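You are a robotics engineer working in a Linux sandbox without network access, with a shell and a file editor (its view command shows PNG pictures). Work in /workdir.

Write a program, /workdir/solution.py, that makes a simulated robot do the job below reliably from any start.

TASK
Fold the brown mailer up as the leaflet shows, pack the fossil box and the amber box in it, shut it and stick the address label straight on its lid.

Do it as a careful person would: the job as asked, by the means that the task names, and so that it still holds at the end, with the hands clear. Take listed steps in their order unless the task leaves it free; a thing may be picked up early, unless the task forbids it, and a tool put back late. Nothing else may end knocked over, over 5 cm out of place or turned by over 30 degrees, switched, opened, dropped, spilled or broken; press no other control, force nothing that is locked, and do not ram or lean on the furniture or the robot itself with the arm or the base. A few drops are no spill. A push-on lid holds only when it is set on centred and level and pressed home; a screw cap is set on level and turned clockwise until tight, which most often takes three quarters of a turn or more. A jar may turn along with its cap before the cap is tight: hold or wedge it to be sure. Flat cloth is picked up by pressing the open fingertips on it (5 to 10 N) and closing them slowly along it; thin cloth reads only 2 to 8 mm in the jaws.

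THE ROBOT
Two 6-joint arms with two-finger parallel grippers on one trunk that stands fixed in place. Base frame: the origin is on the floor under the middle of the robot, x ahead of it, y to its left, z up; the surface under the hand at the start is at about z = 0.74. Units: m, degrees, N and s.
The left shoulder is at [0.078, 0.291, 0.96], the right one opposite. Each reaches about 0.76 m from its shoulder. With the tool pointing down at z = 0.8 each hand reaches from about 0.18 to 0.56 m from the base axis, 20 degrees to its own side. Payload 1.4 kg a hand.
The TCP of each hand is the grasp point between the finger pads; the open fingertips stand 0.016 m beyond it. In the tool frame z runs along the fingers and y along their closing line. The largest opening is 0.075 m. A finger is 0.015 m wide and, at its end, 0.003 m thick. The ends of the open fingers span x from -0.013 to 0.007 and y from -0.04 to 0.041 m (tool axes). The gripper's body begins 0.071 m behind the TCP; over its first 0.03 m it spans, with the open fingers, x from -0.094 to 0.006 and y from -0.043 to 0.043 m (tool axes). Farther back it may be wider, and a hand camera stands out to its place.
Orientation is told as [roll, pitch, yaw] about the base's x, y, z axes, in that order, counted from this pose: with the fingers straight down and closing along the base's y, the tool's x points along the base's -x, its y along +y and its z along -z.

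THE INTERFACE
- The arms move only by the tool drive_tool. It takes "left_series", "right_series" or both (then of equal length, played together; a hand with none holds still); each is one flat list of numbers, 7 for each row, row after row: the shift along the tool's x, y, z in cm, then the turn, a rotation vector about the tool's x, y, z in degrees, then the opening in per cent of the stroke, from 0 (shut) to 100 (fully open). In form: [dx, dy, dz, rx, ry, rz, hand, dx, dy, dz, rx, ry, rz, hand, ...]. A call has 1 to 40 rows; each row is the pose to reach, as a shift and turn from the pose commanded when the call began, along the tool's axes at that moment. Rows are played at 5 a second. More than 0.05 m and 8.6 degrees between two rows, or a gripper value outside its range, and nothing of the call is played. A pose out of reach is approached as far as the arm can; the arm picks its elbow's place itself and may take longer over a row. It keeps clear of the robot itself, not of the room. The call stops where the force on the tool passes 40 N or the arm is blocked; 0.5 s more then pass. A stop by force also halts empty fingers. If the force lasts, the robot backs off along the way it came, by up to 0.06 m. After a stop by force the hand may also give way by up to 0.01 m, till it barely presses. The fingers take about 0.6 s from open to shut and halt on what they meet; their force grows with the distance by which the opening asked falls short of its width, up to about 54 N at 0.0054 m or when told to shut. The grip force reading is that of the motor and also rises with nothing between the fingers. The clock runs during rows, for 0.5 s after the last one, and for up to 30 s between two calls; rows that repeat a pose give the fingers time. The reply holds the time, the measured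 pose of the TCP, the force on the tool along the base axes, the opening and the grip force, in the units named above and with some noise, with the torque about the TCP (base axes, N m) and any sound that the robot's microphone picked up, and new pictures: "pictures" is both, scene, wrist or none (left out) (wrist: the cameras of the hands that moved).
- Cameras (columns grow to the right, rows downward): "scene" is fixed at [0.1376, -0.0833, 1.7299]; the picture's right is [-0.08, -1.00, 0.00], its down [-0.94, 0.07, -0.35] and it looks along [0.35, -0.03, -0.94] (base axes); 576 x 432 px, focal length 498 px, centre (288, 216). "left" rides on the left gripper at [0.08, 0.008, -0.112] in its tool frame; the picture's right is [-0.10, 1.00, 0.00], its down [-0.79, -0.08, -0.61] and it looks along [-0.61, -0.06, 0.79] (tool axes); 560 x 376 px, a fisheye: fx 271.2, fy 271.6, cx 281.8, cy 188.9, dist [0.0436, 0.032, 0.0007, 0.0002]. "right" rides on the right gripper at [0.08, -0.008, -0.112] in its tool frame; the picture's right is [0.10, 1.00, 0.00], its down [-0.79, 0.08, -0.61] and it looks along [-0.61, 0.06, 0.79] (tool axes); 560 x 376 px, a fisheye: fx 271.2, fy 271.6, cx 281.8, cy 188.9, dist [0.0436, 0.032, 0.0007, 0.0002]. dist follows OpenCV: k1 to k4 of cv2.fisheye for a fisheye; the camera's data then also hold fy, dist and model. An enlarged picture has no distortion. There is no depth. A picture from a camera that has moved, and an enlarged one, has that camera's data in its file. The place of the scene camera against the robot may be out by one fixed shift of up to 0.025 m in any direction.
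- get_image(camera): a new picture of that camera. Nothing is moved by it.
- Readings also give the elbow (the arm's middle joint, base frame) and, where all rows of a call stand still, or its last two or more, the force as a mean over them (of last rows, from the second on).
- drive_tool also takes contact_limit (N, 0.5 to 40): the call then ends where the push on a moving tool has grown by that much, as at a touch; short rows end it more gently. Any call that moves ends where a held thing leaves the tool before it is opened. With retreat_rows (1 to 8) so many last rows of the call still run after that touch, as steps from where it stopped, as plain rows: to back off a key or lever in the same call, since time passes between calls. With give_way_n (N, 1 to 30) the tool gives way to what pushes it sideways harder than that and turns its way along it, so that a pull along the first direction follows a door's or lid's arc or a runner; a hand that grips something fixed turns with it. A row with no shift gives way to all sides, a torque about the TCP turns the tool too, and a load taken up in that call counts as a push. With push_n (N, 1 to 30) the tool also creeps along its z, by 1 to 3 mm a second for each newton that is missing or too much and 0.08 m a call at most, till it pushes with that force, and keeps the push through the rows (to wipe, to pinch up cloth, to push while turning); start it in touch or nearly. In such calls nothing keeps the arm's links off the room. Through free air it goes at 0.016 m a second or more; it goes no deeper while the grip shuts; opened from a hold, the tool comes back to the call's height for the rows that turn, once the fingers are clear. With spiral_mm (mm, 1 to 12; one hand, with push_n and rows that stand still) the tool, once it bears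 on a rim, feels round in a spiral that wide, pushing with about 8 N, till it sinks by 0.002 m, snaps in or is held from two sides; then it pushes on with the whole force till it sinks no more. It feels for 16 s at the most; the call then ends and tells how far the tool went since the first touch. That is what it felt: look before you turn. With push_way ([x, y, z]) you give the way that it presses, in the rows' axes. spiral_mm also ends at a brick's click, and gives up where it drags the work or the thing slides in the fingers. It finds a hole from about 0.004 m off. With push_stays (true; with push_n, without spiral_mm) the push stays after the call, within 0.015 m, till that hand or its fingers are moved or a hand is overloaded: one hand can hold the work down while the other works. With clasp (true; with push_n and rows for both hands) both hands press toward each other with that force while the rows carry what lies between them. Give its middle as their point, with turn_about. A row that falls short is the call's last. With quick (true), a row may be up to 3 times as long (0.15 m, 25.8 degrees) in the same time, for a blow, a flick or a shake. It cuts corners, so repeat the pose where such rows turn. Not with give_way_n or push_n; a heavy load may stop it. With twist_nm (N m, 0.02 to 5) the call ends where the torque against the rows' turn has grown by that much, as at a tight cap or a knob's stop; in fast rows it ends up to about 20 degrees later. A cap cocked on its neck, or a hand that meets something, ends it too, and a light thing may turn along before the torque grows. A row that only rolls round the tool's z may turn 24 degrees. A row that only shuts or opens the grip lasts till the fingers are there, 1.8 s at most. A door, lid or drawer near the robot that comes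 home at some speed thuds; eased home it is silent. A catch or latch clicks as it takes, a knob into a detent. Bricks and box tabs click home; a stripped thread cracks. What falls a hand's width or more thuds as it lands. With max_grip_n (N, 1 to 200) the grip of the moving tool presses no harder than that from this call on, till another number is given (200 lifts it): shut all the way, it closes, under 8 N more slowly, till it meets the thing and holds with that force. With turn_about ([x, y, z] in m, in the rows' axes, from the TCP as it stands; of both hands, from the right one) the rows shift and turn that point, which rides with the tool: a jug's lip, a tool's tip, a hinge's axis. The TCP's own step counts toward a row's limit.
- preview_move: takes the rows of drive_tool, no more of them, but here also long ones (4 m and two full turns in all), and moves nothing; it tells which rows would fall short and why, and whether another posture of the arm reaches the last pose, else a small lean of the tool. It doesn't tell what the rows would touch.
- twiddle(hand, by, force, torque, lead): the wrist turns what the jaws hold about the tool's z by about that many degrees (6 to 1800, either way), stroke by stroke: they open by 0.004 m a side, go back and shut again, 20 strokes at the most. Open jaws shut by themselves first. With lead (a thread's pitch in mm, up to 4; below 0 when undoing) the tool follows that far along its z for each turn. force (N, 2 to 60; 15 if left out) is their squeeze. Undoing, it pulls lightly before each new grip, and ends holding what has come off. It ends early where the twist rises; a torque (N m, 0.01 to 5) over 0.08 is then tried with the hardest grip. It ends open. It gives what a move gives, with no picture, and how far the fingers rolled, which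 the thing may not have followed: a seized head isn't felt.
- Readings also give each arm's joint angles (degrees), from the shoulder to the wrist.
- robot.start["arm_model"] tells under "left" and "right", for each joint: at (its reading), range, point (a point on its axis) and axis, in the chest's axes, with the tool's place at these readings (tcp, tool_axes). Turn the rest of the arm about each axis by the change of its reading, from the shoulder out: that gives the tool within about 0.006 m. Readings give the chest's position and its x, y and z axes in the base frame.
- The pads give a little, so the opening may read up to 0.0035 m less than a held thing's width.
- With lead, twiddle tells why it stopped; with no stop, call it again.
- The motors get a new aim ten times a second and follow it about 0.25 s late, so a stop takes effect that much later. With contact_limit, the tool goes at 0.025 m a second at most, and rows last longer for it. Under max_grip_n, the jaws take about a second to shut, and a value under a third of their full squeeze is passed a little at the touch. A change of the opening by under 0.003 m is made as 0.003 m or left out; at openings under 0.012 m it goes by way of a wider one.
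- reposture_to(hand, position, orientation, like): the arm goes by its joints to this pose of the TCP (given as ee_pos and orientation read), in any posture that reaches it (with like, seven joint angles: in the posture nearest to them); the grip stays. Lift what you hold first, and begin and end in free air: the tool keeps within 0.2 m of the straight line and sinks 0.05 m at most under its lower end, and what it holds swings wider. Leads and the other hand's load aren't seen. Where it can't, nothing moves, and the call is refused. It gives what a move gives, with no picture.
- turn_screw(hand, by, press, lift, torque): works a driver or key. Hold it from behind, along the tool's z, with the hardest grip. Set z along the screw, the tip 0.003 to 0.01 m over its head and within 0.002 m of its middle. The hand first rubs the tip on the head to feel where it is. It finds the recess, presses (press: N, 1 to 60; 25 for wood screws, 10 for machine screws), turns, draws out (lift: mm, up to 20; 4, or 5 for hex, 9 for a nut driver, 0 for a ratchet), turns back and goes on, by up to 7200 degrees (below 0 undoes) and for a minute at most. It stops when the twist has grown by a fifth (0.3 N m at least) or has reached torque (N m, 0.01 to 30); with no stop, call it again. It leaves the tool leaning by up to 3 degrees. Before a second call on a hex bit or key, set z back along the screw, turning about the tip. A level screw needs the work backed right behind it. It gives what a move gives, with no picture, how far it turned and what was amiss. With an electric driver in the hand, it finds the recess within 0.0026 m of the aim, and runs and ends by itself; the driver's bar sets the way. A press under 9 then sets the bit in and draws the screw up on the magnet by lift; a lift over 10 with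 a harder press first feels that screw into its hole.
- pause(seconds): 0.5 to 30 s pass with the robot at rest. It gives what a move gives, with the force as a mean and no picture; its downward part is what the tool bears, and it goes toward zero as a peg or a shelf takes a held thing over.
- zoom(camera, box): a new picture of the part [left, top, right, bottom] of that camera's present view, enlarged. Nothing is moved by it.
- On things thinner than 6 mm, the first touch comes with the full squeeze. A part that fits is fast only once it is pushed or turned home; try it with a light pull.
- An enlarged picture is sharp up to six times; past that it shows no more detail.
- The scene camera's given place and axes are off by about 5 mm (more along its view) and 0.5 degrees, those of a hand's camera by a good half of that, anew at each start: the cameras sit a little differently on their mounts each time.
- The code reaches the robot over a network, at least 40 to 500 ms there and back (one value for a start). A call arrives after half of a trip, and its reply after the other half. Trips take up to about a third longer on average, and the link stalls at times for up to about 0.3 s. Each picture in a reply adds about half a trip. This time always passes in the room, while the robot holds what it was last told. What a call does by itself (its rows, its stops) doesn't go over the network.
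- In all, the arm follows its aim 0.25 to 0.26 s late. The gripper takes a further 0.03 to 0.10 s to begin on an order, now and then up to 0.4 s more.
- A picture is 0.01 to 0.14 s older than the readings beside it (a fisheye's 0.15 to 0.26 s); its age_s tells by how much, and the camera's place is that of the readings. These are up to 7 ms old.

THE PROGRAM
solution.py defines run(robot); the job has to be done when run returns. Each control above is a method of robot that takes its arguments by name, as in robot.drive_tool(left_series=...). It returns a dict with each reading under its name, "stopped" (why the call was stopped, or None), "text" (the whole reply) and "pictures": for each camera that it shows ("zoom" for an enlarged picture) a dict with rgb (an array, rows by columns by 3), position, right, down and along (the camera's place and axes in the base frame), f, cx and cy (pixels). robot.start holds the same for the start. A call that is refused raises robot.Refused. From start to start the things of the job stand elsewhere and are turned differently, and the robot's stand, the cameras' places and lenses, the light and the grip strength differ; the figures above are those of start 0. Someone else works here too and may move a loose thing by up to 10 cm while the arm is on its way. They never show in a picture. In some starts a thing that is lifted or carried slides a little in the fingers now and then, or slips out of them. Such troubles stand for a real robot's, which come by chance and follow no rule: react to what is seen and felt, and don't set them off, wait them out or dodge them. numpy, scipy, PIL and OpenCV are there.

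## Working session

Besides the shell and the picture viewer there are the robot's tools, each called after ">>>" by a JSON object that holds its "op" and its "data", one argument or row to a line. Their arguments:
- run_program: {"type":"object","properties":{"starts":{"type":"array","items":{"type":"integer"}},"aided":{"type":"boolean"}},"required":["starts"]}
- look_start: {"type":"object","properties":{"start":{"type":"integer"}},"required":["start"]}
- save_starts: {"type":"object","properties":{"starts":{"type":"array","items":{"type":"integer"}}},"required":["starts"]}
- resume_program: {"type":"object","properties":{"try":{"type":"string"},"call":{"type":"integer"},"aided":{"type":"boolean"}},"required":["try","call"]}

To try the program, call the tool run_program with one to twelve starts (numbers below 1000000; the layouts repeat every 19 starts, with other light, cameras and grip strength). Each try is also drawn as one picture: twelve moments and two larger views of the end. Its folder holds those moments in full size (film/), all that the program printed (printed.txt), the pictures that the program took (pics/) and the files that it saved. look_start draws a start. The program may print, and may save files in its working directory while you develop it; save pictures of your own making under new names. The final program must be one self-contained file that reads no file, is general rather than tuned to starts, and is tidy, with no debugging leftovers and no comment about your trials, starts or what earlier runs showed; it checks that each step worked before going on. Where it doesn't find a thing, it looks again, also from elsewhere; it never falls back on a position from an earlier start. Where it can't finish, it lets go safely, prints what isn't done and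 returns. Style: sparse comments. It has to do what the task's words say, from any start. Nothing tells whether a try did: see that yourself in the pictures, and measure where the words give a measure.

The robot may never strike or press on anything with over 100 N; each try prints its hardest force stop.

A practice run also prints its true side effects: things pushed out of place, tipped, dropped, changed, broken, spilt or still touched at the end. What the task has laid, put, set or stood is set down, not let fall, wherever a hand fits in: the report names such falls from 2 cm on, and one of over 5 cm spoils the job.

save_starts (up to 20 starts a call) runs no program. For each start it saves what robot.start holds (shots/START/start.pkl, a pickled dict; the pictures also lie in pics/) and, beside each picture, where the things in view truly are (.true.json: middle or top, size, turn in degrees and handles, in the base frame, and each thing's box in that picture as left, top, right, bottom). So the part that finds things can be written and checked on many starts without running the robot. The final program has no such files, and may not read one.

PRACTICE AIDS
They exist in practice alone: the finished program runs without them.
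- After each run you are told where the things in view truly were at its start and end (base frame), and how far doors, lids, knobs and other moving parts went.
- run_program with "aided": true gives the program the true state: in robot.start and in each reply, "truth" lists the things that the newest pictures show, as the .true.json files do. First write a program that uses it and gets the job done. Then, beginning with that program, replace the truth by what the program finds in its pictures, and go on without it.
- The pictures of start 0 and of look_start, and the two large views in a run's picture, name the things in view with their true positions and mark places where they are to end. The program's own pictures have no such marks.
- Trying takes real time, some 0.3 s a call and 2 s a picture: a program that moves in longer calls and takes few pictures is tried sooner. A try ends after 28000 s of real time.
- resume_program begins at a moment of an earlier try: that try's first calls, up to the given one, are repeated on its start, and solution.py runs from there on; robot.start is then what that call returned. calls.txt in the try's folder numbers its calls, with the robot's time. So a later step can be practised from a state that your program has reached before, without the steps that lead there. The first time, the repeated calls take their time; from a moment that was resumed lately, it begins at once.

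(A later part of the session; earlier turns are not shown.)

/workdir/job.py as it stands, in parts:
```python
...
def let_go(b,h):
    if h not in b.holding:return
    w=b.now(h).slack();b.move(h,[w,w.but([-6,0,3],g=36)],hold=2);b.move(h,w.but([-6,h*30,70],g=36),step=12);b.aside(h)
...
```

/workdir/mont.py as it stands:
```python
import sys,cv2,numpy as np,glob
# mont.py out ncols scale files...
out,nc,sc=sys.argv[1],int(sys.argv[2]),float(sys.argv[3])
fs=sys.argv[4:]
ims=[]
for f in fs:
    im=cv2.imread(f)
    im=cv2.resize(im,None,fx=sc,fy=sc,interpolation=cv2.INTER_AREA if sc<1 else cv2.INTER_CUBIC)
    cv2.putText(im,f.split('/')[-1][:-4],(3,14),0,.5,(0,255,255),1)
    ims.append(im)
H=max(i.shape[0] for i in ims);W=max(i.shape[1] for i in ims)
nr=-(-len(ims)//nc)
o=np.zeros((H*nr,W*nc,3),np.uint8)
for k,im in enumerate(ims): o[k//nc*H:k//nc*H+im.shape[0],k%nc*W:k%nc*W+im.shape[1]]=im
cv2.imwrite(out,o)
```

View /workdir/tmp/a.png

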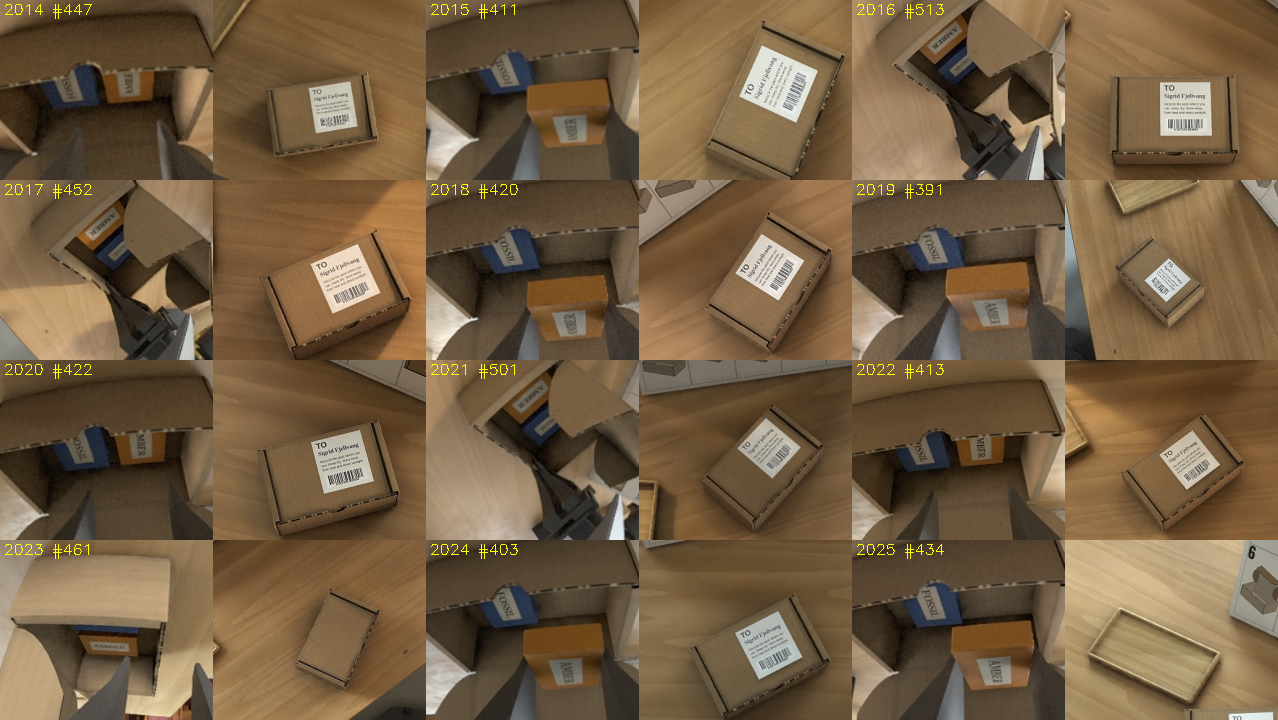

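>>> {"op": "run_program", "data": {
  "starts": [2026,2027,2028,2029,2030,2031,2032,2042,2061,2041,2034,2039]
}}

```text
start 2026: the program ran to its end; ended at 1481 s after 505 calls; force stops 0; side effects: none; picture: runs/112_start2026/film.png
truly, at the start (base frame, m): brown mailer middle [0.475, -0.048, 0.741], turned -95.0 degrees; fossil box middle [0.562, 0.297, 0.753], turned -102.0 degrees; brown mailer inside top [0.479, -0.049, 0.743], turned -95.0 degrees; amber box middle [0.468, 0.318, 0.753], turned -102.0 degrees; address label middle [0.549, -0.262, 0.815], turned -97.0 degrees; brown mailer right front ear middle [0.384, -0.147, 0.741], turned to -0.0 degrees (shut 90.0, open 0.0); brown mailer front wall middle [0.392, -0.041, 0.741], turned to 0.0 degrees (shut 90.0, open 0.0); brown mailer right outer wall middle [0.465, -0.163, 0.741], turned to -0.0 degrees (shut 90.0, open 0.0); brown mailer right wall top middle [0.463, -0.196, 0.741], turned to 0.0 degrees (shut 90.0, open 0.0); brown mailer right inner wall middle [0.46, -0.228, 0.741], turned to 0.0 degrees (shut 90.0, open 0.0); brown mailer left front ear middle [0.402, 0.064, 0.741], turned to -0.0 degrees (shut 90.0, open 0.0); brown mailer right back ear middle [0.548, -0.161, 0.741], turned to 0.0 degrees (shut 90.0, open 0.0); brown mailer back wall middle [0.558, -0.055, 0.741], turned to -0.0 degrees (shut 90.0, open 0.0); brown mailer left outer wall middle [0.484, 0.067, 0.741], turned to -0.0 degrees (shut 90.0, open 0.0); brown mailer left wall top middle [0.487, 0.1, 0.741], turned to 0.0 degrees (shut 90.0, open 0.0); label feeder middle [0.594, -0.268, 0.777], turned -97.0 degrees
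truly, at the end (base frame, m): brown mailer middle [0.391, 0.022, 0.741], turned -60.0 degrees; address label middle [0.406, 0.005, 0.8], turned -60.0 degrees
truly, parts that move: brown mailer right front ear turns from 90 (shut) to 0 (open) degrees: -0 at the start, -0 to 149.1 on the way, 89.5 at the end; brown mailer front wall turns from 90 (shut) to 0 (open) degrees: 0 at the start, 0 to 97.1 on the way, 89.4 at the end; brown mailer right outer wall turns from 90 (shut) to 0 (open) degrees: -0 at the start, -0 to 90.4 on the way, 89.6 at the end; brown mailer right wall top turns from 90 (shut) to 0 (open) degrees: 0 at the start, -0.2 to 99.3 on the way, 82.2 at the end; brown mailer right inner wall turns from 90 (shut) to 0 (open) degrees: 0 at the start, -3.8 to 111.3 on the way, 97.1 at the end; brown mailer left front ear turns from 90 (shut) to 0 (open) degrees: -0 at the start, -1.3 to 147.1 on the way, 89.5 at the end; brown mailer right back ear turns from 90 (shut) to 0 (open) degrees: 0 at the start, -23 to 148.5 on the way, 89.5 at the end; brown mailer back wall turns from 90 (shut) to 0 (open) degrees: -0 at the start, -0 to 146.1 on the way, 91 at the end
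The mailer is folded, packed, shut and labelled.

start 2027: the program ran to its end; ended at 1587 s after 559 calls; force stops 0; side effects: none; picture: runs/112_start2027/film.png
truly, at the start (base frame, m): brown mailer middle [0.353, 0.064, 0.741], turned -125.0 degrees; fossil box middle [0.448, 0.352, 0.753], turned -109.0 degrees; brown mailer inside top [0.357, 0.062, 0.743], turned -125.0 degrees; amber box middle [0.357, 0.382, 0.753], turned -109.0 degrees; address label middle [0.393, -0.28, 0.815], turned -77.0 degrees; brown mailer left front ear middle [0.346, 0.198, 0.741], turned to -0.0 degrees (shut 90.0, open 0.0); brown mailer right wall top middle [0.269, -0.058, 0.741], turned to 0.0 degrees (shut 90.0, open 0.0); brown mailer right outer wall middle [0.287, -0.031, 0.741], turned to -0.0 degrees (shut 90.0, open 0.0); brown mailer right inner wall middle [0.25, -0.084, 0.741], turned to 0.0 degrees (shut 90.0, open 0.0); brown mailer left outer wall middle [0.419, 0.159, 0.741], turned to -0.0 degrees (shut 90.0, open 0.0); brown mailer left wall top middle [0.438, 0.186, 0.741], turned to 0.0 degrees (shut 90.0, open 0.0); brown mailer front wall middle [0.285, 0.112, 0.741], turned to 0.0 degrees (shut 90.0, open 0.0); brown mailer left inner wall middle [0.456, 0.213, 0.741], turned to 0.0 degrees (shut 90.0, open 0.0); brown mailer right front ear middle [0.225, 0.024, 0.741], turned to -0.0 degrees (shut 90.0, open 0.0); brown mailer right back ear middle [0.36, -0.07, 0.741], turned to 0.0 degrees (shut 90.0, open 0.0); swap tray middle [0.403, 0.367, 0.746], turned -109.0 degrees
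truly, at the end (base frame, m): brown mailer middle [0.418, 0.04, 0.741], turned -63.0 degrees; address label middle [0.426, 0.025, 0.8], turned -64.0 degrees; swap tray middle [0.403, 0.367, 0.746], turned -109.0 degrees; label feeder middle [0.438, -0.27, 0.777], turned -77.0 degrees
truly, parts that move: brown mailer left front ear turns from 90 (shut) to 0 (open) degrees: -0 at the start, -1.4 to 142 on the way, 89.5 at the end; brown mailer right wall top turns from 90 (shut) to 0 (open) degrees: 0 at the start, -0.5 to 99.3 on the way, 87.3 at the end; brown mailer right outer wall turns from 90 (shut) to 0 (open) degrees: -0 at the start, -0 to 90.5 on the way, 89.6 at the end; brown mailer right inner wall turns from 90 (shut) to 0 (open) degrees: 0 at the start, -2.3 to 111.2 on the way, 92.8 at the end; brown mailer left outer wall turns from 90 (shut) to 0 (open) degrees: -0 at the start, -0 to 90.4 on the way, 89.6 at the end; brown mailer left wall top turns from 90 (shut) to 0 (open) degrees: 0 at the start, 0 to 98.4 on the way, 81.3 at the end; brown mailer front wall turns from 90 (shut) to 0 (open) degrees: 0 at the start, 0 to 96 on the way, 89.4 at the end; brown mailer left inner wall turns from 90 (shut) to 0 (open) degrees: 0 at the start, -3 to 112.9 on the way, 97.9 at the end
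packing the amber box: the fingers hold 0.0 mm
The mailer is folded, packed, shut and labelled.

start 2028: the program ran to its end; ended at 1353 s after 496 calls; force stops 2, the hardest at 40 N; side effects: swap label is still touched; picture: runs/112_start2028/film.png
truly, at the start (base frame, m): brown mailer middle [0.35, -0.08, 0.741], turned -81.0 degrees; fossil box middle [0.437, 0.269, 0.753], turned -97.0 degrees; brown mailer inside top [0.354, -0.08, 0.743], turned -81.0 degrees; amber box middle [0.341, 0.281, 0.753], turned -97.0 degrees; address label middle [0.481, -0.313, 0.815], turned -114.0 degrees; brown mailer left inner wall middle [0.321, 0.098, 0.741], turned to 0.0 degrees (shut 90.0, open 0.0); brown mailer left wall top middle [0.327, 0.066, 0.741], turned to 0.0 degrees (shut 90.0, open 0.0); brown mailer left outer wall middle [0.332, 0.034, 0.741], turned to -0.0 degrees (shut 90.0, open 0.0); brown mailer left front ear middle [0.252, 0.012, 0.741], turned to -0.0 degrees (shut 90.0, open 0.0); brown mailer front wall middle [0.268, -0.093, 0.741], turned to 0.0 degrees (shut 90.0, open 0.0); brown mailer left back ear middle [0.414, 0.038, 0.741], turned to 0.0 degrees (shut 90.0, open 0.0); swap tray middle [0.389, 0.275, 0.746], turned -97.0 degrees; brown mailer right front ear middle [0.286, -0.198, 0.741], turned to -0.0 degrees (shut 90.0, open 0.0); brown mailer left lid wing middle [0.499, 0.041, 0.741], turned to 0.0 degrees (shut 90.0, open 0.0); brown mailer right outer wall middle [0.368, -0.194, 0.741], turned to -0.0 degrees (shut 90.0, open 0.0); brown mailer back wall middle [0.433, -0.067, 0.741], turned to -0.0 degrees (shut 90.0, open 0.0)
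truly, at the end (base frame, m): brown mailer middle [0.4, 0.01, 0.741], turned -61.0 degrees; fossil box middle [0.414, -0.016, 0.751], turned -150.0 degrees; brown mailer inside top [0.404, 0.012, 0.743], turned -61.0 degrees; amber box middle [0.39, 0.038, 0.751], turned -150.0 degrees; address label middle [0.189, -0.591, 0.922], turned -31.0 degrees; swap tray middle [0.389, 0.275, 0.746], turned -97.0 degrees
truly, parts that move: brown mailer left inner wall turns from 90 (shut) to 0 (open) degrees: 0 at the start, -3 to 112.6 on the way, 98.1 at the end; brown mailer left wall top turns from 90 (shut) to 0 (open) degrees: 0 at the start, 0 to 98.6 on the way, 81.1 at the end; brown mailer left outer wall turns from 90 (shut) to 0 (open) degrees: -0 at the start, -0 to 90.5 on the way, 89.6 at the end; brown mailer left front ear turns from 90 (shut) to 0 (open) degrees: -0 at the start, -2.2 to 148.1 on the way, 89.5 at the end; brown mailer front wall turns from 90 (shut) to 0 (open) degrees: 0 at the start, 0 to 97 on the way, 89.4 at the end; brown mailer left back ear turns from 90 (shut) to 0 (open) degrees: 0 at the start, -21.4 to 154 on the way, 89.5 at the end; brown mailer right front ear turns from 90 (shut) to 0 (open) degrees: -0 at the start, -0 to 146.1 on the way, 89.5 at the end; brown mailer left lid wing turns from 90 (shut) to 0 (open) degrees: 0 at the start, -0.9 to 153.5 on the way, 91.8 at the end
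sticking the label on: stopped in row 13 (right hand): the force on the tool passed its limit at 40 N (the readings are from after the stop); the commanded pose is now the measured one
sticking the label on: the address label is not to be seen
sticking the label on: the address label is not to be seen
Gave up: sticking the label on.
Not done: sticking the label on

start 2029: the program ran to its end; ended at 1455 s after 465 calls; force stops 0; side effects: none; picture: runs/112_start2029/film.png
truly, at the start (base frame, m): brown mailer middle [0.359, -0.015, 0.741], turned -81.0 degrees; fossil box middle [0.484, 0.263, 0.753], turned -87.0 degrees; brown mailer inside top [0.363, -0.015, 0.743], turned -81.0 degrees; amber box middle [0.388, 0.258, 0.753], turned -87.0 degrees; address label middle [0.444, -0.408, 0.815], turned -64.0 degrees; brown mailer right wall top middle [0.383, -0.162, 0.741], turned to 0.0 degrees (shut 90.0, open 0.0); brown mailer right inner wall middle [0.388, -0.194, 0.741], turned to 0.0 degrees (shut 90.0, open 0.0); brown mailer right outer wall middle [0.378, -0.129, 0.741], turned to -0.0 degrees (shut 90.0, open 0.0); brown mailer left inner wall middle [0.33, 0.163, 0.741], turned to 0.0 degrees (shut 90.0, open 0.0); brown mailer right front ear middle [0.295, -0.133, 0.741], turned to -0.0 degrees (shut 90.0, open 0.0); swap tray middle [0.436, 0.26, 0.746], turned -87.0 degrees; brown mailer left wall top middle [0.335, 0.131, 0.741], turned to 0.0 degrees (shut 90.0, open 0.0); brown mailer left outer wall middle [0.341, 0.099, 0.741], turned to -0.0 degrees (shut 90.0, open 0.0); brown mailer left back ear middle [0.423, 0.103, 0.741], turned to 0.0 degrees (shut 90.0, open 0.0); brown mailer right back ear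 middle [0.457, -0.107, 0.741], turned to 0.0 degrees (shut 90.0, open 0.0); brown mailer left front ear middle [0.261, 0.076, 0.741], turned to -0.0 degrees (shut 90.0, open 0.0)
truly, at the end (base frame, m): brown mailer middle [0.401, 0.017, 0.741], turned -61.0 degrees; address label middle [0.41, 0.007, 0.8], turned -60.0 degrees; label feeder middle [0.485, -0.388, 0.777], turned -64.0 degrees; swap tray middle [0.435, 0.26, 0.746], turned -87.0 degrees
truly, parts that move: brown mailer right wall top turns from 90 (shut) to 0 (open) degrees: 0 at the start, -0.1 to 99.2 on the way, 81.2 at the end; brown mailer right inner wall turns from 90 (shut) to 0 (open) degrees: 0 at the start, -3.1 to 113.1 on the way, 98 at the end; brown mailer right outer wall turns from 90 (shut) to 0 (open) degrees: -0 at the start, -0 to 90.5 on the way, 89.6 at the end; brown mailer left inner wall turns from 90 (shut) to 0 (open) degrees: 0 at the start, -3.2 to 112.7 on the way, 97.8 at the end; brown mailer right front ear turns from 90 (shut) to 0 (open) degrees: -0 at the start, -0 to 153.2 on the way, 89.5 at the end; brown mailer left wall top turns from 90 (shut) to 0 (open) degrees: 0 at the start, 0 to 98.7 on the way, 81.4 at the end; brown mailer left outer wall turns from 90 (shut) to 0 (open) degrees: -0 at the start, -0 to 90.5 on the way, 89.6 at the end; brown mailer left back ear turns from 90 (shut) to 0 (open) degrees: 0 at the start, -21.5 to 154 on the way, 89.5 at the end
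The mailer is folded, packed, shut and labelled.

start 2030: the program crashed; ended at 1224 s after 418 calls; force stops 0; side effects: swap box front is still touched; picture: runs/112_start2030/film.png
truly, at the start (base frame, m): brown mailer middle [0.285, -0.122, 0.741], turned -100.0 degrees; fossil box middle [0.41, 0.236, 0.753], turned 73.0 degrees; brown mailer inside top [0.289, -0.122, 0.743], turned -100.0 degrees; amber box middle [0.502, 0.208, 0.753], turned 73.0 degrees; address label middle [0.399, -0.413, 0.815], turned -62.0 degrees; brown mailer right back ear middle [0.347, -0.241, 0.741], turned to 0.0 degrees (shut 90.0, open 0.0); brown mailer left wall top middle [0.311, 0.024, 0.741], turned to 0.0 degrees (shut 90.0, open 0.0); brown mailer left inner wall middle [0.316, 0.056, 0.741], turned to 0.0 degrees (shut 90.0, open 0.0); brown mailer left front ear middle [0.223, -0.003, 0.741], turned to -0.0 degrees (shut 90.0, open 0.0); brown mailer left outer wall middle [0.305, -0.008, 0.741], turned to -0.0 degrees (shut 90.0, open 0.0); brown mailer back wall middle [0.367, -0.136, 0.741], turned to -0.0 degrees (shut 90.0, open 0.0); brown mailer right outer wall middle [0.265, -0.236, 0.741], turned to -0.0 degrees (shut 90.0, open 0.0); brown mailer right lid wing middle [0.432, -0.245, 0.741], turned to 0.0 degrees (shut 90.0, open 0.0); brown mailer right wall top middle [0.259, -0.268, 0.741], turned to 0.0 degrees (shut 90.0, open 0.0); brown mailer lid middle [0.448, -0.15, 0.741], turned to -0.0 degrees (shut 90.0, open 0.0); brown mailer right inner wall middle [0.254, -0.3, 0.741], turned to 0.0 degrees (shut 90.0, open 0.0)
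truly, at the end (base frame, m): brown mailer middle [0.42, -0.077, 0.742], turned -116.0 degrees; fossil box middle [0.409, -0.103, 0.752], turned -25.0 degrees; brown mailer inside top [0.424, -0.078, 0.743], turned -116.0 degrees; amber box middle [0.436, -0.051, 0.752], turned -25.0 degrees; address label middle [0.399, -0.413, 0.815], turned -62.0 degrees; brown mailer front wall middle [0.372, -0.053, 0.771], turned to 90.2 degrees (shut 90.0, open 0.0); brown mailer left inner wall middle [0.455, -0.006, 0.772], turned to 96.7 degrees (shut 90.0, open 0.0); brown mailer right inner wall middle [0.386, -0.148, 0.773], turned to 97.5 degrees (shut 90.0, open 0.0); brown mailer right wall top middle [0.385, -0.151, 0.801], turned to 81.7 degrees (shut 90.0, open 0.0); brown mailer left wall top middle [0.456, -0.002, 0.801], turned to 82.5 degrees (shut 90.0, open 0.0); brown mailer left outer wall middle [0.458, 0.001, 0.771], turned to 89.6 degrees (shut 90.0, open 0.0); brown mailer right outer wall middle [0.383, -0.154, 0.771], turned to 89.6 degrees (shut 90.0, open 0.0); brown mailer left back ear middle [0.484, -0.015, 0.77], turned to 89.5 degrees (shut 90.0, open 0.0); brown mailer right back ear middle [0.412, -0.164, 0.77], turned to 89.5 degrees (shut 90.0, open 0.0); brown mailer right lid wing middle [0.419, -0.158, 0.854], turned to 91.6 degrees (shut 90.0, open 0.0); brown mailer back wall middle [0.469, -0.1, 0.771], turned to 89.6 degrees (shut 90.0, open 0.0)
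truly, parts that move: brown mailer right back ear turns from 90 (shut) to 0 (open) degrees: 0 at the start, -24.2 to 147.9 on the way, 89.5 at the end; brown mailer left wall top turns from 90 (shut) to 0 (open) degrees: 0 at the start, 0 to 99 on the way, 82.5 at the end; brown mailer left inner wall turns from 90 (shut) to 0 (open) degrees: 0 at the start, -3.6 to 113 on the way, 96.7 at the end; brown mailer left front ear turns from 90 (shut) to 0 (open) degrees: -0 at the start, -3.5 to 151.6 on the way, 89.5 at the end; brown mailer left outer wall turns from 90 (shut) to 0 (open) degrees: -0 at the start, -0 to 90.4 on the way, 89.6 at the end; brown mailer back wall turns from 90 (shut) to 0 (open) degrees: -0 at the start, -0 to 146.5 on the way, 89.6 at the end; brown mailer right outer wall turns from 90 (shut) to 0 (open) degrees: -0 at the start, -0.1 to 90.5 on the way, 89.6 at the end; brown mailer right lid wing turns from 90 (shut) to 0 (open) degrees: 0 at the start, -2.8 to 153.1 on the way, 91.6 at the end
Traceback (most recent call last):
  File "solution.py", line 3053, in run
    stage(rig)
    ~~~~~^^^^^
  File "solution.py", line 2993, in fold_lid
    make_room(rig, with_hand(fold_wing, hand))
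    ~~~~~~~~~^^^^^^^^^^^^^^^^^^^^^^^^^^^^^^^^^
  File "solution.py", line 1856, in make_room
    attempt(rig, 'moving the mailer', lambda: settle(rig, steps, later))
    ~~~~~~~^^^^^^^^^^^^^^^^^^^^^^^^^^^^^^^^^^^^^^^^^^^^^^^^^^^^^^^^^^^^^
  File "solution.py", line 1703, in attempt
    step()
    ~~~~^^
  File "solution.py", line 1856, in <lambda>
    attempt(rig, 'moving the mailer', lambda: settle(rig, steps, later))
                                              ~~~~~~^^^^^^^^^^^^^^^^^^^
  File "solution.py", line 1850, in settle
    carry(rig, *rig.holding, goal)
    ~~~~~^^^^^^^^^^^^^^^^^^^^^^^^^
TypeError: carry() takes 3 positional arguments but 4 were given

start 2031: the program ran to its end; ended at 1389 s after 492 calls; force stops 0; side effects: none; picture: runs/112_start2031/film.png
truly, at the start (base frame, m): brown mailer middle [0.281, 0.047, 0.741], turned -60.0 degrees; fossil box middle [0.377, 0.338, 0.753], turned 96.0 degrees; brown mailer inside top [0.284, 0.049, 0.743], turned -60.0 degrees; amber box middle [0.473, 0.348, 0.753], turned 96.0 degrees; address label middle [0.411, -0.274, 0.815], turned -76.0 degrees; brown mailer left lid wing middle [0.376, 0.214, 0.741], turned to 0.0 degrees (shut 90.0, open 0.0); brown mailer left back ear middle [0.299, 0.18, 0.741], turned to 0.0 degrees (shut 90.0, open 0.0); brown mailer right front ear middle [0.263, -0.086, 0.741], turned to -0.0 degrees (shut 90.0, open 0.0); brown mailer right outer wall middle [0.339, -0.053, 0.741], turned to -0.0 degrees (shut 90.0, open 0.0); brown mailer front wall middle [0.209, 0.005, 0.741], turned to 0.0 degrees (shut 90.0, open 0.0); brown mailer right wall top middle [0.355, -0.081, 0.741], turned to 0.0 degrees (shut 90.0, open 0.0); brown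 mailer left outer wall middle [0.223, 0.147, 0.741], turned to -0.0 degrees (shut 90.0, open 0.0); brown mailer lid middle [0.424, 0.13, 0.741], turned to -0.0 degrees (shut 90.0, open 0.0); brown mailer left wall top middle [0.206, 0.176, 0.741], turned to 0.0 degrees (shut 90.0, open 0.0); brown mailer right inner wall middle [0.371, -0.109, 0.741], turned to 0.0 degrees (shut 90.0, open 0.0); brown mailer back wall middle [0.353, 0.089, 0.741], turned to -0.0 degrees (shut 90.0, open 0.0)
truly, at the end (base frame, m): brown mailer middle [0.404, 0.03, 0.741], turned -62.0 degrees; address label middle [0.415, 0.016, 0.8], turned -62.0 degrees; swap tray middle [0.425, 0.343, 0.746], turned 96.0 degrees; yellow t-shirt middle [0.556, -0.525, 0.785], its own corners (two of the hem, then the upper outer ends) [[0.554, -0.588, 0.747], [0.551, -0.536, 0.746], [0.652, -0.469, 0.746], [0.473, -0.574, 0.746]], the middle of its top edge [0.58, -0.472, 0.761], 16% lying open; washing trug middle [0.56, -0.527, 0.775], turned -90.0 degrees; label feeder middle [0.455, -0.263, 0.777], turned -76.0 degrees
truly, parts that move: brown mailer left lid wing turns from 90 (shut) to 0 (open) degrees: 0 at the start, -3.1 to 153.9 on the way, 92 at the end; brown mailer left back ear turns from 90 (shut) to 0 (open) degrees: 0 at the start, -20.7 to 152.3 on the way, 89.5 at the end; brown mailer right front ear turns from 90 (shut) to 0 (open) degrees: -0 at the start, -1.5 to 148.4 on the way, 89.5 at the end; brown mailer right outer wall turns from 90 (shut) to 0 (open) degrees: -0 at the start, -0 to 90.5 on the way, 89.6 at the end; brown mailer front wall turns from 90 (shut) to 0 (open) degrees: 0 at the start, 0 to 96.7 on the way, 89.3 at the end; brown mailer right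 wall top turns from 90 (shut) to 0 (open) degrees: 0 at the start, 0 to 97.8 on the way, 82.5 at the end; brown mailer left outer wall turns from 90 (shut) to 0 (open) degrees: -0 at the start, -0 to 90.4 on the way, 89.6 at the end; brown mailer lid turns from 90 (shut) to 0 (open) degrees: -0 at the start, -7.8 to 91.5 on the way, 91.5 at the end
The mailer is folded, packed, shut and labelled.

start 2032: the program ran to its end; ended at 1372 s after 472 calls; force stops 0; side effects: none; picture: runs/112_start2032/film.png
truly, at the start (base frame, m): brown mailer middle [0.463, -0.018, 0.741], turned -79.0 degrees; fossil box middle [0.625, 0.304, 0.753], turned -72.0 degrees; brown mailer inside top [0.467, -0.017, 0.743], turned -79.0 degrees; amber box middle [0.534, 0.275, 0.753], turned -72.0 degrees; address label middle [0.51, -0.305, 0.815], turned -104.0 degrees; brown mailer right front ear middle [0.402, -0.138, 0.741], turned to -0.0 degrees (shut 90.0, open 0.0); brown mailer front wall middle [0.381, -0.034, 0.741], turned to 0.0 degrees (shut 90.0, open 0.0); brown mailer right outer wall middle [0.484, -0.132, 0.741], turned to -0.0 degrees (shut 90.0, open 0.0); brown mailer right wall top middle [0.49, -0.164, 0.741], turned to 0.0 degrees (shut 90.0, open 0.0); brown mailer right inner wall middle [0.497, -0.196, 0.741], turned to 0.0 degrees (shut 90.0, open 0.0); brown mailer left front ear middle [0.362, 0.071, 0.741], turned to -0.0 degrees (shut 90.0, open 0.0); brown mailer right back ear middle [0.563, -0.107, 0.741], turned to 0.0 degrees (shut 90.0, open 0.0); brown mailer left outer wall middle [0.441, 0.095, 0.741], turned to -0.0 degrees (shut 90.0, open 0.0); brown mailer back wall middle [0.545, -0.002, 0.741],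 turned to -0.0 degrees (shut 90.0, open 0.0); label feeder middle [0.554, -0.316, 0.777], turned -104.0 degrees; brown mailer left wall top middle [0.435, 0.128, 0.741], turned to 0.0 degrees (shut 90.0, open 0.0)
truly, at the end (base frame, m): address label middle [0.435, 0.041, 0.8], turned -61.0 degrees
truly, parts that move: brown mailer right front ear turns from 90 (shut) to 0 (open) degrees: -0 at the start, -0 to 148.5 on the way, 89.5 at the end; brown mailer front wall turns from 90 (shut) to 0 (open) degrees: 0 at the start, 0 to 97.2 on the way, 89.4 at the end; brown mailer right outer wall turns from 90 (shut) to 0 (open) degrees: -0 at the start, -0 to 90.4 on the way, 89.6 at the end; brown mailer right wall top turns from 90 (shut) to 0 (open) degrees: 0 at the start, -0.3 to 99.2 on the way, 81.3 at the end; brown mailer right inner wall turns from 90 (shut) to 0 (open) degrees: 0 at the start, -4.2 to 113.2 on the way, 97.9 at the end; brown mailer left front ear turns from 90 (shut) to 0 (open) degrees: -0 at the start, -1.4 to 145.5 on the way, 89.5 at the end; brown mailer right back ear turns from 90 (shut) to 0 (open) degrees: 0 at the start, -21.9 to 139.7 on the way, 89.5 at the end; brown mailer left outer wall turns from 90 (shut) to 0 (open) degrees: -0 at the start, -0 to 90.4 on the way, 89.6 at the end
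The mailer is folded, packed, shut and labelled.

start 2042: the program ran to its end; ended at 1560 s after 524 calls; force stops 0; side effects: none; picture: runs/112_start2042/film.png
truly, at the start (base frame, m): brown mailer middle [0.462, 0.128, 0.741], turned -85.0 degrees; fossil box middle [0.604, 0.326, 0.753], turned -169.0 degrees; brown mailer inside top [0.466, 0.129, 0.743], turned -85.0 degrees; amber box middle [0.586, 0.42, 0.753], turned -169.0 degrees; address label middle [0.502, -0.253, 0.815], turned -50.0 degrees; brown mailer right front ear middle [0.388, 0.016, 0.741], turned to -0.0 degrees (shut 90.0, open 0.0); brown mailer front wall middle [0.379, 0.122, 0.741], turned to 0.0 degrees (shut 90.0, open 0.0); brown mailer right wall top middle [0.474, -0.019, 0.741], turned to 0.0 degrees (shut 90.0, open 0.0); brown mailer right inner wall middle [0.476, -0.052, 0.741], turned to 0.0 degrees (shut 90.0, open 0.0); brown mailer right outer wall middle [0.471, 0.013, 0.741], turned to -0.0 degrees (shut 90.0, open 0.0); brown mailer left front ear middle [0.371, 0.228, 0.741], turned to -0.0 degrees (shut 90.0, open 0.0); brown mailer left inner wall middle [0.447, 0.308, 0.741], turned to 0.0 degrees (shut 90.0, open 0.0); brown mailer right back ear middle [0.552, 0.029, 0.741], turned to 0.0 degrees (shut 90.0, open 0.0); label feeder middle [0.537, -0.224, 0.777], turned -50.0 degrees; brown mailer left wall top middle [0.45, 0.276, 0.741], turned to 0.0 degrees (shut 90.0, open 0.0); brown mailer back wall middle [0.545, 0.135, 0.741], turned to -0.0 degrees (shut 90.0, open 0.0)
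truly, at the end (base frame, m): brown mailer middle [0.428, 0.052, 0.741], turned -61.0 degrees; address label middle [0.443, 0.041, 0.8], turned -62.0 degrees
truly, parts that move: brown mailer right front ear turns from 90 (shut) to 0 (open) degrees: -0 at the start, -1.4 to 151.3 on the way, 89.5 at the end; brown mailer front wall turns from 90 (shut) to 0 (open) degrees: 0 at the start, 0 to 94.7 on the way, 89.4 at the end; brown mailer right wall top turns from 90 (shut) to 0 (open) degrees: 0 at the start, 0 to 98.2 on the way, 81.7 at the end; brown mailer right inner wall turns from 90 (shut) to 0 (open) degrees: 0 at the start, -3.6 to 113.3 on the way, 97.5 at the end; brown mailer right outer wall turns from 90 (shut) to 0 (open) degrees: -0 at the start, -0 to 90.6 on the way, 89.6 at the end; brown mailer left front ear turns from 90 (shut) to 0 (open) degrees: -0 at the start, -0 to 149.9 on the way, 89.5 at the end; brown mailer left inner wall turns from 90 (shut) to 0 (open) degrees: 0 at the start, -2.3 to 113.5 on the way, 98.1 at the end; brown mailer right back ear turns from 90 (shut) to 0 (open) degrees: 0 at the start, -19.9 to 154.9 on the way, 89.5 at the end
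The mailer is folded, packed, shut and labelled.

start 2061: the program ran to its end; ended at 1495 s after 507 calls; force stops 0; side effects: none; picture: runs/112_start2061/film.png
truly, at the start (base frame, m): brown mailer middle [0.462, 0.128, 0.741], turned -85.0 degrees; fossil box middle [0.604, 0.326, 0.753], turned -169.0 degrees; brown mailer inside top [0.466, 0.129, 0.743], turned -85.0 degrees; amber box middle [0.586, 0.42, 0.753], turned -169.0 degrees; address label middle [0.502, -0.253, 0.815], turned -50.0 degrees; brown mailer right front ear middle [0.388, 0.016, 0.741], turned to -0.0 degrees (shut 90.0, open 0.0); brown mailer front wall middle [0.379, 0.122, 0.741], turned to 0.0 degrees (shut 90.0, open 0.0); brown mailer right wall top middle [0.474, -0.019, 0.741], turned to 0.0 degrees (shut 90.0, open 0.0); brown mailer right outer wall middle [0.471, 0.013, 0.741], turned to -0.0 degrees (shut 90.0, open 0.0); brown mailer right inner wall middle [0.476, -0.052, 0.741], turned to 0.0 degrees (shut 90.0, open 0.0); brown mailer left front ear middle [0.371, 0.228, 0.741], turned to -0.0 degrees (shut 90.0, open 0.0); brown mailer right back ear middle [0.552, 0.029, 0.741], turned to 0.0 degrees (shut 90.0, open 0.0); label feeder middle [0.537, -0.224, 0.777], turned -50.0 degrees; brown mailer back wall middle [0.545, 0.135, 0.741], turned to -0.0 degrees (shut 90.0, open 0.0); brown mailer left inner wall middle [0.447, 0.308, 0.741], turned to 0.0 degrees (shut 90.0, open 0.0); brown mailer left outer wall middle [0.452, 0.244, 0.741], turned to -0.0 degrees (shut 90.0, open 0.0)
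truly, at the end (base frame, m): brown mailer middle [0.432, 0.04, 0.741], turned -63.0 degrees; brown mailer inside top [0.436, 0.042, 0.743], turned -63.0 degrees; address label middle [0.478, 0.028, 0.801], turned -62.0 degrees
truly, parts that move: brown mailer right front ear turns from 90 (shut) to 0 (open) degrees: -0 at the start, -4.8 to 145.7 on the way, 89.5 at the end; brown mailer front wall turns from 90 (shut) to 0 (open) degrees: 0 at the start, 0 to 93.2 on the way, 89.3 at the end; brown mailer right wall top turns from 90 (shut) to 0 (open) degrees: 0 at the start, 0 to 98.7 on the way, 85.3 at the end; brown mailer right outer wall turns from 90 (shut) to 0 (open) degrees: -0 at the start, -0 to 90.4 on the way, 89.6 at the end; brown mailer right inner wall turns from 90 (shut) to 0 (open) degrees: 0 at the start, -4.4 to 112.3 on the way, 94.9 at the end; brown mailer left front ear turns from 90 (shut) to 0 (open) degrees: -0 at the start, -0 to 147.8 on the way, 89.5 at the end; brown mailer right back ear turns from 90 (shut) to 0 (open) degrees: 0 at the start, -20.2 to 151.7 on the way, 89.5 at the end; brown mailer back wall turns from 90 (shut) to 0 (open) degrees: -0 at the start, -0 to 145 on the way, 91 at the end
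The mailer is folded, packed, shut and labelled.

start 2041: the program ran to its end; ended at 1422 s after 506 calls; force stops 0; side effects: none; picture: runs/112_start2041/film.png
truly, at the start (base frame, m): brown mailer middle [0.336, -0.003, 0.741], turned -83.0 degrees; fossil box middle [0.473, 0.338, 0.753], turned 25.0 degrees; brown mailer inside top [0.34, -0.003, 0.743], turned -83.0 degrees; amber box middle [0.513, 0.251, 0.753], turned 25.0 degrees; address label middle [0.447, -0.294, 0.815], turned -124.0 degrees; brown mailer front wall middle [0.254, -0.013, 0.741], turned to 0.0 degrees (shut 90.0, open 0.0); brown mailer right front ear middle [0.268, -0.119, 0.741], turned to -0.0 degrees (shut 90.0, open 0.0); brown mailer right outer wall middle [0.35, -0.118, 0.741], turned to -0.0 degrees (shut 90.0, open 0.0); brown mailer right wall top middle [0.354, -0.151, 0.741], turned to 0.0 degrees (shut 90.0, open 0.0); brown mailer left wall top middle [0.318, 0.144, 0.741], turned to 0.0 degrees (shut 90.0, open 0.0); brown mailer left inner wall middle [0.314, 0.176, 0.741], turned to 0.0 degrees (shut 90.0, open 0.0); brown mailer left outer wall middle [0.322, 0.111, 0.741], turned to -0.0 degrees (shut 90.0, open 0.0); brown mailer right inner wall middle [0.358, -0.183, 0.741], turned to 0.0 degrees (shut 90.0, open 0.0); brown mailer left front ear middle [0.242, 0.092, 0.741], turned to -0.0 degrees (shut 90.0, open 0.0); brown mailer back wall middle [0.419, 0.007, 0.741], turned to -0.0 degrees (shut 90.0, open 0.0); brown mailer right back ear middle [0.431, -0.099, 0.741], turned to 0.0 degrees (shut 90.0, open 0.0)
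truly, at the end (base frame, m): brown mailer middle [0.402, 0.019, 0.741], turned -60.0 degrees; address label middle [0.412, 0.003, 0.8], turned -60.0 degrees; label feeder middle [0.484, -0.319, 0.777], turned -124.0 degrees; yellow t-shirt middle [0.606, -0.525, 0.785], its own corners (two of the hem, then the upper outer ends) [[0.604, -0.588, 0.747], [0.601, -0.536, 0.746], [0.702, -0.469, 0.746], [0.523, -0.574, 0.746]], the middle of its top edge [0.63, -0.472, 0.761], 16% lying open
truly, parts that move: brown mailer front wall turns from 90 (shut) to 0 (open) degrees: 0 at the start, 0 to 92.7 on the way, 89.4 at the end; brown mailer right front ear turns from 90 (shut) to 0 (open) degrees: -0 at the start, -0 to 145.1 on the way, 89.5 at the end; brown mailer right outer wall turns from 90 (shut) to 0 (open) degrees: -0 at the start, -0 to 90.5 on the way, 89.6 at the end; brown mailer right wall top turns from 90 (shut) to 0 (open) degrees: 0 at the start, -0.2 to 98.8 on the way, 81.2 at the end; brown mailer left wall top turns from 90 (shut) to 0 (open) degrees: 0 at the start, 0 to 98.3 on the way, 81.3 at the end; brown mailer left inner wall turns from 90 (shut) to 0 (open) degrees: 0 at the start, -4 to 112.5 on the way, 97.9 at the end; brown mailer left outer wall turns from 90 (shut) to 0 (open) degrees: -0 at the start, -0 to 90.7 on the way, 89.6 at the end; brown mailer right inner wall turns from 90 (shut) to 0 (open) degrees: 0 at the start, -3.7 to 112.5 on the way, 98 at the end
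The mailer is folded, packed, shut and labelled.

start 2034: the program ran to its end; ended at 1395 s after 498 calls; force stops 0; side effects: none; picture: runs/112_start2034/film.png
truly, at the start (base frame, m): brown mailer middle [0.402, 0.004, 0.741], turned -125.0 degrees; fossil box middle [0.434, 0.348, 0.753], turned 109.0 degrees; brown mailer inside top [0.405, 0.002, 0.743], turned -125.0 degrees; amber box middle [0.525, 0.379, 0.753], turned 109.0 degrees; address label middle [0.468, -0.306, 0.815], turned -56.0 degrees; brown mailer left front ear middle [0.396, 0.139, 0.741], turned to -0.0 degrees (shut 90.0, open 0.0); brown mailer front wall middle [0.334, 0.052, 0.741], turned to 0.0 degrees (shut 90.0, open 0.0); swap tray middle [0.48, 0.363, 0.746], turned 109.0 degrees; brown mailer left wall top middle [0.487, 0.126, 0.741], turned to 0.0 degrees (shut 90.0, open 0.0); brown mailer left outer wall middle [0.469, 0.099, 0.741], turned to -0.0 degrees (shut 90.0, open 0.0); brown mailer left inner wall middle [0.506, 0.152, 0.741], turned to 0.0 degrees (shut 90.0, open 0.0); label feeder middle [0.506, -0.281, 0.777], turned -56.0 degrees; brown mailer right inner wall middle [0.298, -0.143, 0.741], turned to 0.0 degrees (shut 90.0, open 0.0); brown mailer right front ear middle [0.274, -0.035, 0.741], turned to -0.0 degrees (shut 90.0, open 0.0); brown mailer left back ear middle [0.53, 0.044, 0.741], turned to 0.0 degrees (shut 90.0, open 0.0); brown mailer right wall top middle [0.317, -0.117, 0.741], turned to 0.0 degrees (shut 90.0, open 0.0)
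truly, at the end (base frame, m): brown mailer middle [0.409, 0.015, 0.741], turned -60.0 degrees; address label middle [0.425, 0.001, 0.8], turned -61.0 degrees; swap tray middle [0.479, 0.366, 0.746], turned 107.0 degrees
truly, parts that move: brown mailer left front ear turns from 90 (shut) to 0 (open) degrees: -0 at the start, -0 to 142.3 on the way, 89.5 at the end; brown mailer front wall turns from 90 (shut) to 0 (open) degrees: 0 at the start, 0 to 97.9 on the way, 89.3 at the end; brown mailer left wall top turns from 90 (shut) to 0 (open) degrees: 0 at the start, -0.2 to 99.1 on the way, 80.6 at the end; brown mailer left outer wall turns from 90 (shut) to 0 (open) degrees: -0 at the start, -0 to 90.4 on the way, 89.6 at the end; brown mailer left inner wall turns from 90 (shut) to 0 (open) degrees: 0 at the start, -4 to 111.9 on the way, 98.6 at the end; brown mailer right inner wall turns from 90 (shut) to 0 (open) degrees: 0 at the start, -4.3 to 112.2 on the way, 98.6 at the end; brown mailer right front ear turns from 90 (shut) to 0 (open) degrees: -0 at the start, -2.2 to 155 on the way, 89.5 at the end; brown mailer left back ear turns from 90 (shut) to 0 (open) degrees: 0 at the start, -25 to 155.9 on the way, 89.5 at the end
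rolling the right side wall: the fingers hold 0.0 mm
The mailer is folded, packed, shut and labelled.

start 2039: the program ran to its end; ended at 1437 s after 485 calls; force stops 0; side effects: none; picture: runs/112_start2039/film.png
truly, at the start (base frame, m): brown mailer middle [0.313, 0.094, 0.741], turned -62.0 degrees; fossil box middle [0.307, 0.371, 0.753], turned 81.0 degrees; brown mailer inside top [0.316, 0.096, 0.743], turned -62.0 degrees; amber box middle [0.402, 0.355, 0.753], turned 81.0 degrees; address label middle [0.344, -0.268, 0.815], turned -69.0 degrees; brown mailer right front ear middle [0.291, -0.038, 0.741], turned to -0.0 degrees (shut 90.0, open 0.0); brown mailer front wall middle [0.239, 0.055, 0.741], turned to 0.0 degrees (shut 90.0, open 0.0); brown mailer left inner wall middle [0.227, 0.253, 0.741], turned to 0.0 degrees (shut 90.0, open 0.0); swap tray middle [0.354, 0.363, 0.746], turned 81.0 degrees; brown mailer left back ear middle [0.335, 0.226, 0.741], turned to 0.0 degrees (shut 90.0, open 0.0); brown mailer left wall top middle [0.242, 0.225, 0.741], turned to 0.0 degrees (shut 90.0, open 0.0); brown mailer right outer wall middle [0.367, -0.008, 0.741], turned to -0.0 degrees (shut 90.0, open 0.0); brown mailer left outer wall middle [0.258, 0.196, 0.741], turned to -0.0 degrees (shut 90.0, open 0.0); brown mailer right wall top middle [0.383, -0.037, 0.741], turned to 0.0 degrees (shut 90.0, open 0.0); brown mailer left lid wing middle [0.413, 0.257, 0.741], turned to 0.0 degrees (shut 90.0, open 0.0); brown mailer right inner wall middle [0.398, -0.065, 0.741], turned to 0.0 degrees (shut 90.0, open 0.0)
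truly, at the end (base frame, m): brown mailer middle [0.415, 0.052, 0.741], turned -63.0 degrees; address label middle [0.431, 0.038, 0.8], turned -63.0 degrees; swap tray middle [0.354, 0.373, 0.746], turned 85.0 degrees; label feeder middle [0.386, -0.252, 0.777], turned -69.0 degrees; yellow t-shirt middle [0.556, -0.475, 0.785], its own corners (two of the hem, then the upper outer ends) [[0.554, -0.538, 0.747], [0.551, -0.486, 0.746], [0.652, -0.419, 0.746], [0.473, -0.524, 0.746]], the middle of its top edge [0.58, -0.422, 0.761], 16% lying open; washing trug middle [0.56, -0.477, 0.775], turned -90.0 degrees
truly, parts that move: brown mailer right front ear turns from 90 (shut) to 0 (open) degrees: -0 at the start, -1.4 to 148 on the way, 89.5 at the end; brown mailer front wall turns from 90 (shut) to 0 (open) degrees: 0 at the start, 0 to 96.7 on the way, 89.4 at the end; brown mailer left inner wall turns from 90 (shut) to 0 (open) degrees: 0 at the start, -2.7 to 114.2 on the way, 98.2 at the end; brown mailer left back ear turns from 90 (shut) to 0 (open) degrees: 0 at the start, -23.7 to 154 on the way, 89.5 at the end; brown mailer left wall top turns from 90 (shut) to 0 (open) degrees: 0 at the start, -0.2 to 99 on the way, 81.1 at the end; brown mailer right outer wall turns from 90 (shut) to 0 (open) degrees: -0 at the start, -0 to 90.5 on the way, 89.6 at the end; brown mailer left outer wall turns from 90 (shut) to 0 (open) degrees: -0 at the start, -0 to 90.5 on the way, 89.6 at the end; brown mailer right wall top turns from 90 (shut) to 0 (open) degrees: 0 at the start, 0 to 99 on the way, 81.1 at the end
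The mailer is folded, packed, shut and labelled.
```

```bash
cd /workdir; cat tmp/chk.py; python3 mont.py tmp/b.png 1 1 $(ls runs/105_start2025/film/11_*.png)
```

```text
# chk.py RUN: per try, the last hand picture with both boxes, and the last enlarged scene picture
import glob,sys,cv2,numpy as np
tiles=[]
for d in sorted(d for a in sys.argv[1:] for d in glob.glob(f'runs/{a}*')):
    best=None;top=0;L=sorted(glob.glob(d+'/pics/*_left.png')+glob.glob(d+'/pics/*_right.png'),key=lambda f:int(f.split('/')[-1].split('_')[0]))
    seen=[]
    for f in L[len(L)//2:]:
        im=cv2.imread(f);h=cv2.cvtColor(im,cv2.COLOR_BGR2HSV).astype(int);blue=(abs(h[...,0]-112)<12)&(h[...,1]>130)&(h[...,2]>25);orange=(abs(h[...,0]-10)<5)&(h[...,1]>205)&(h[...,2]>45)
        orange&=cv2.dilate(blue.astype('u1'),np.ones((41,41)))>0;blue&=cv2.dilate(orange.astype('u1'),np.ones((41,41)))>0;seen.append((min(blue.sum(),orange.sum()),f,blue|orange))
    _,f,m=max(seen[-22:-7],key=lambda s:s[0]);im=cv2.imread(f);y,x=np.median(np.argwhere(m),0).astype(int);x=np.clip(x,130,430);y=np.clip(y,110,266)
    a=cv2.resize(im[y-110:y+110,x-130:x+130],(213,180));a=(255*(a/255)**.7).astype('u1')
    z=sorted(glob.glob(d+'/pics/*_zoom.png'),key=lambda f:int(f.split('/')[-1].split('_')[0]))[-1];z=cv2.imread(z);H,W=z.shape[:2];b=cv2.resize(z[H//6:H*5//6,W//5:W*4//5],(213,180),interpolation=cv2.INTER_AREA)
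    t=np.hstack([a,b]);cv2.putText(t,d.split('start')[1]+' #'+f.split('/')[-1][:3],(3,14),0,.5,(0,255,255),1);tiles.append(t)
tiles+=[0*tiles[0]]*(-len(tiles)%3);cv2.imwrite('tmp/a.png',np.vstack([np.hstack(tiles[i:i+3]) for i in range(0,len(tiles),3)]))
```

View /workdir/tmp/b.png

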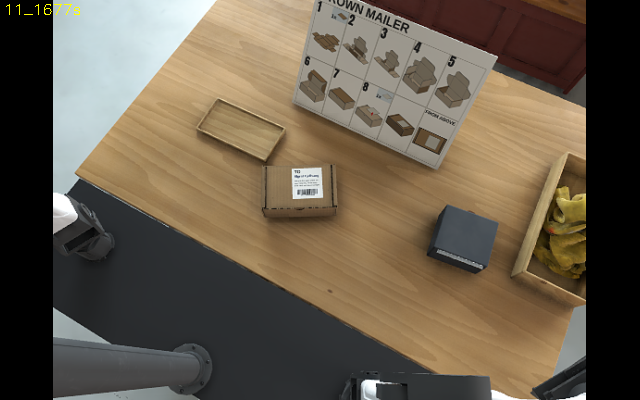

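```bash
cd /workdir
diff <(sed -n "/^'# The label'/,/^'# The job'/p" old/v103/job.py) <(sed -n "/^'# The label'/,/^'# The job'/p" job.py) | cut -c1-260; for s in 2028 2061; do ls runs/112_start$s/pics | grep png | sort -n | tail -34 | tr '\n' ' ' | sed 's/.png//g'; echo; done; grep -n "" runs/112_start2028/calls.txt | sed -n '455,470p' | cut -d: -f2 | tr '\n' ';'
```

```text
4,6c4,6
< def label_grip(O,tilt): return lambda p,g=0:P(p,Ry(tilt)@np.c_[[0,1,0],UP,[1,0,0]],g,-1).moved(O)
< def pinch_path(O,tilt):
<     w=label_grip(O,tilt);at=lambda a:BAR+25*slope(a)-BITE*slope(tilt)
---
> def label_grip(O,tilt,skew): return lambda p,g=0:P(p,Ry(tilt)@Rz(skew)@np.c_[[0,1,0],UP,[1,0,0]],g,-1).moved(O)
> def pinch_path(O,tilt,skew):
>     w=label_grip(O,tilt,skew);at=lambda a:BAR+25*slope(a)-BITE*slope(tilt)
11,13c11,15
<     find(b,LABEL);path=lambda tilt:pinch_path(inv(b.M)@b.place(LABEL),tilt);tilt=max(range(30,76,9),key=lambda t:ease(b,RIGHT,path(t),b.obstacles[1:2])-t*.45);b.swing(RIGHT,path(tilt)[0],free=1)
<     for k in(1,2):sight(b,RIGHT,LABEL);b.move(RIGHT,path(tilt)[k],step=7,free=1)
<     b.look(RIGHT,LABEL);b.move(RIGHT,path(tilt)[3:-4],step=4,hold=3,max_grip_n=200);b.move(RIGHT,path(tilt)[-4:],step=10);b.carrying.add(RIGHT)
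---
>     find(b,LABEL);path=lambda:pinch_path(inv(b.M)@b.place(LABEL),tilt,b.skew)
>     worth=lambda how:ease(b,RIGHT,pinch_path(inv(b.M)@b.place(LABEL),*how),b.obstacles[1:2])-how[0]*.45-how[1]*.5
>     tilt,b.skew=max(product(range(30,76,9),(0,10,20,30)),key=worth);b.swing(RIGHT,path()[0],free=1)
>     for k in(1,2):sight(b,RIGHT,LABEL);b.move(RIGHT,path()[k],step=7,free=1)
>     b.look(RIGHT,LABEL);b.move(RIGHT,path()[3:-4],step=4,hold=3,max_grip_n=200);b.move(RIGHT,path()[-4:],step=10);b.carrying.add(RIGHT)
16c18
<     grip=label_grip(ADDRESS,tilt);at=lambda far,middle,z=0:grip([37.5,0,z]+25*slope(tilt*far)+25*slope(tilt*middle)+(25-BITE)*slope(tilt))
---
>     grip=label_grip(ADDRESS,tilt,b.skew);at=lambda far,middle,z=0:grip([37.5,0,z]+25*slope(tilt*far)+25*slope(tilt*middle)+(25-BITE)*slope(tilt))
471_right 474_left 481_left 483_zoom 487_zoom 489_right 494_left 507_zoom 508_scene 509_zoom 510_scene 511_zoom 513_right 515_right 517_right 522_zoom 523_scene 524_zoom 526_right 527_right 529_right 530_right 532_zoom 533_scene 534_zoom 535_scene 536_zoom 538_right 539_right 541_right 542_right 544_zoom 545_scene 546_zoom 
442_zoom 445_right 452_right 455_zoom 460_right 464_zoom 466_left 474_left 476_zoom 480_zoom 481_right 484_left 490_left 492_zoom 497_zoom 499_right 504_left 516_zoom 518_scene 519_zoom 520_scene 521_zoom 523_right 525_right 527_right 531_zoom 532_right 534_right 537_left 545_zoom 546_scene 547_zoom 548_scene 550_left 
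455 1285.7 s drive_tool;456 1292.3 s drive_tool;457 1292.4 s zoom;458 1293.1 s get_image;459 1293.8 s zoom;460 1294.3 s get_image;461 1295.2 s zoom;462 1301.2 s drive_tool;463 1301.3 s get_image;464 1303.8 s drive_tool;465 1303.8 s get_image;466 1305.1 s drive_tool;467 1305.2 s get_image;468 1308.3 s drive_tool;469 1309.1 s reposture_to;470 1309.9 s reposture_to;
```

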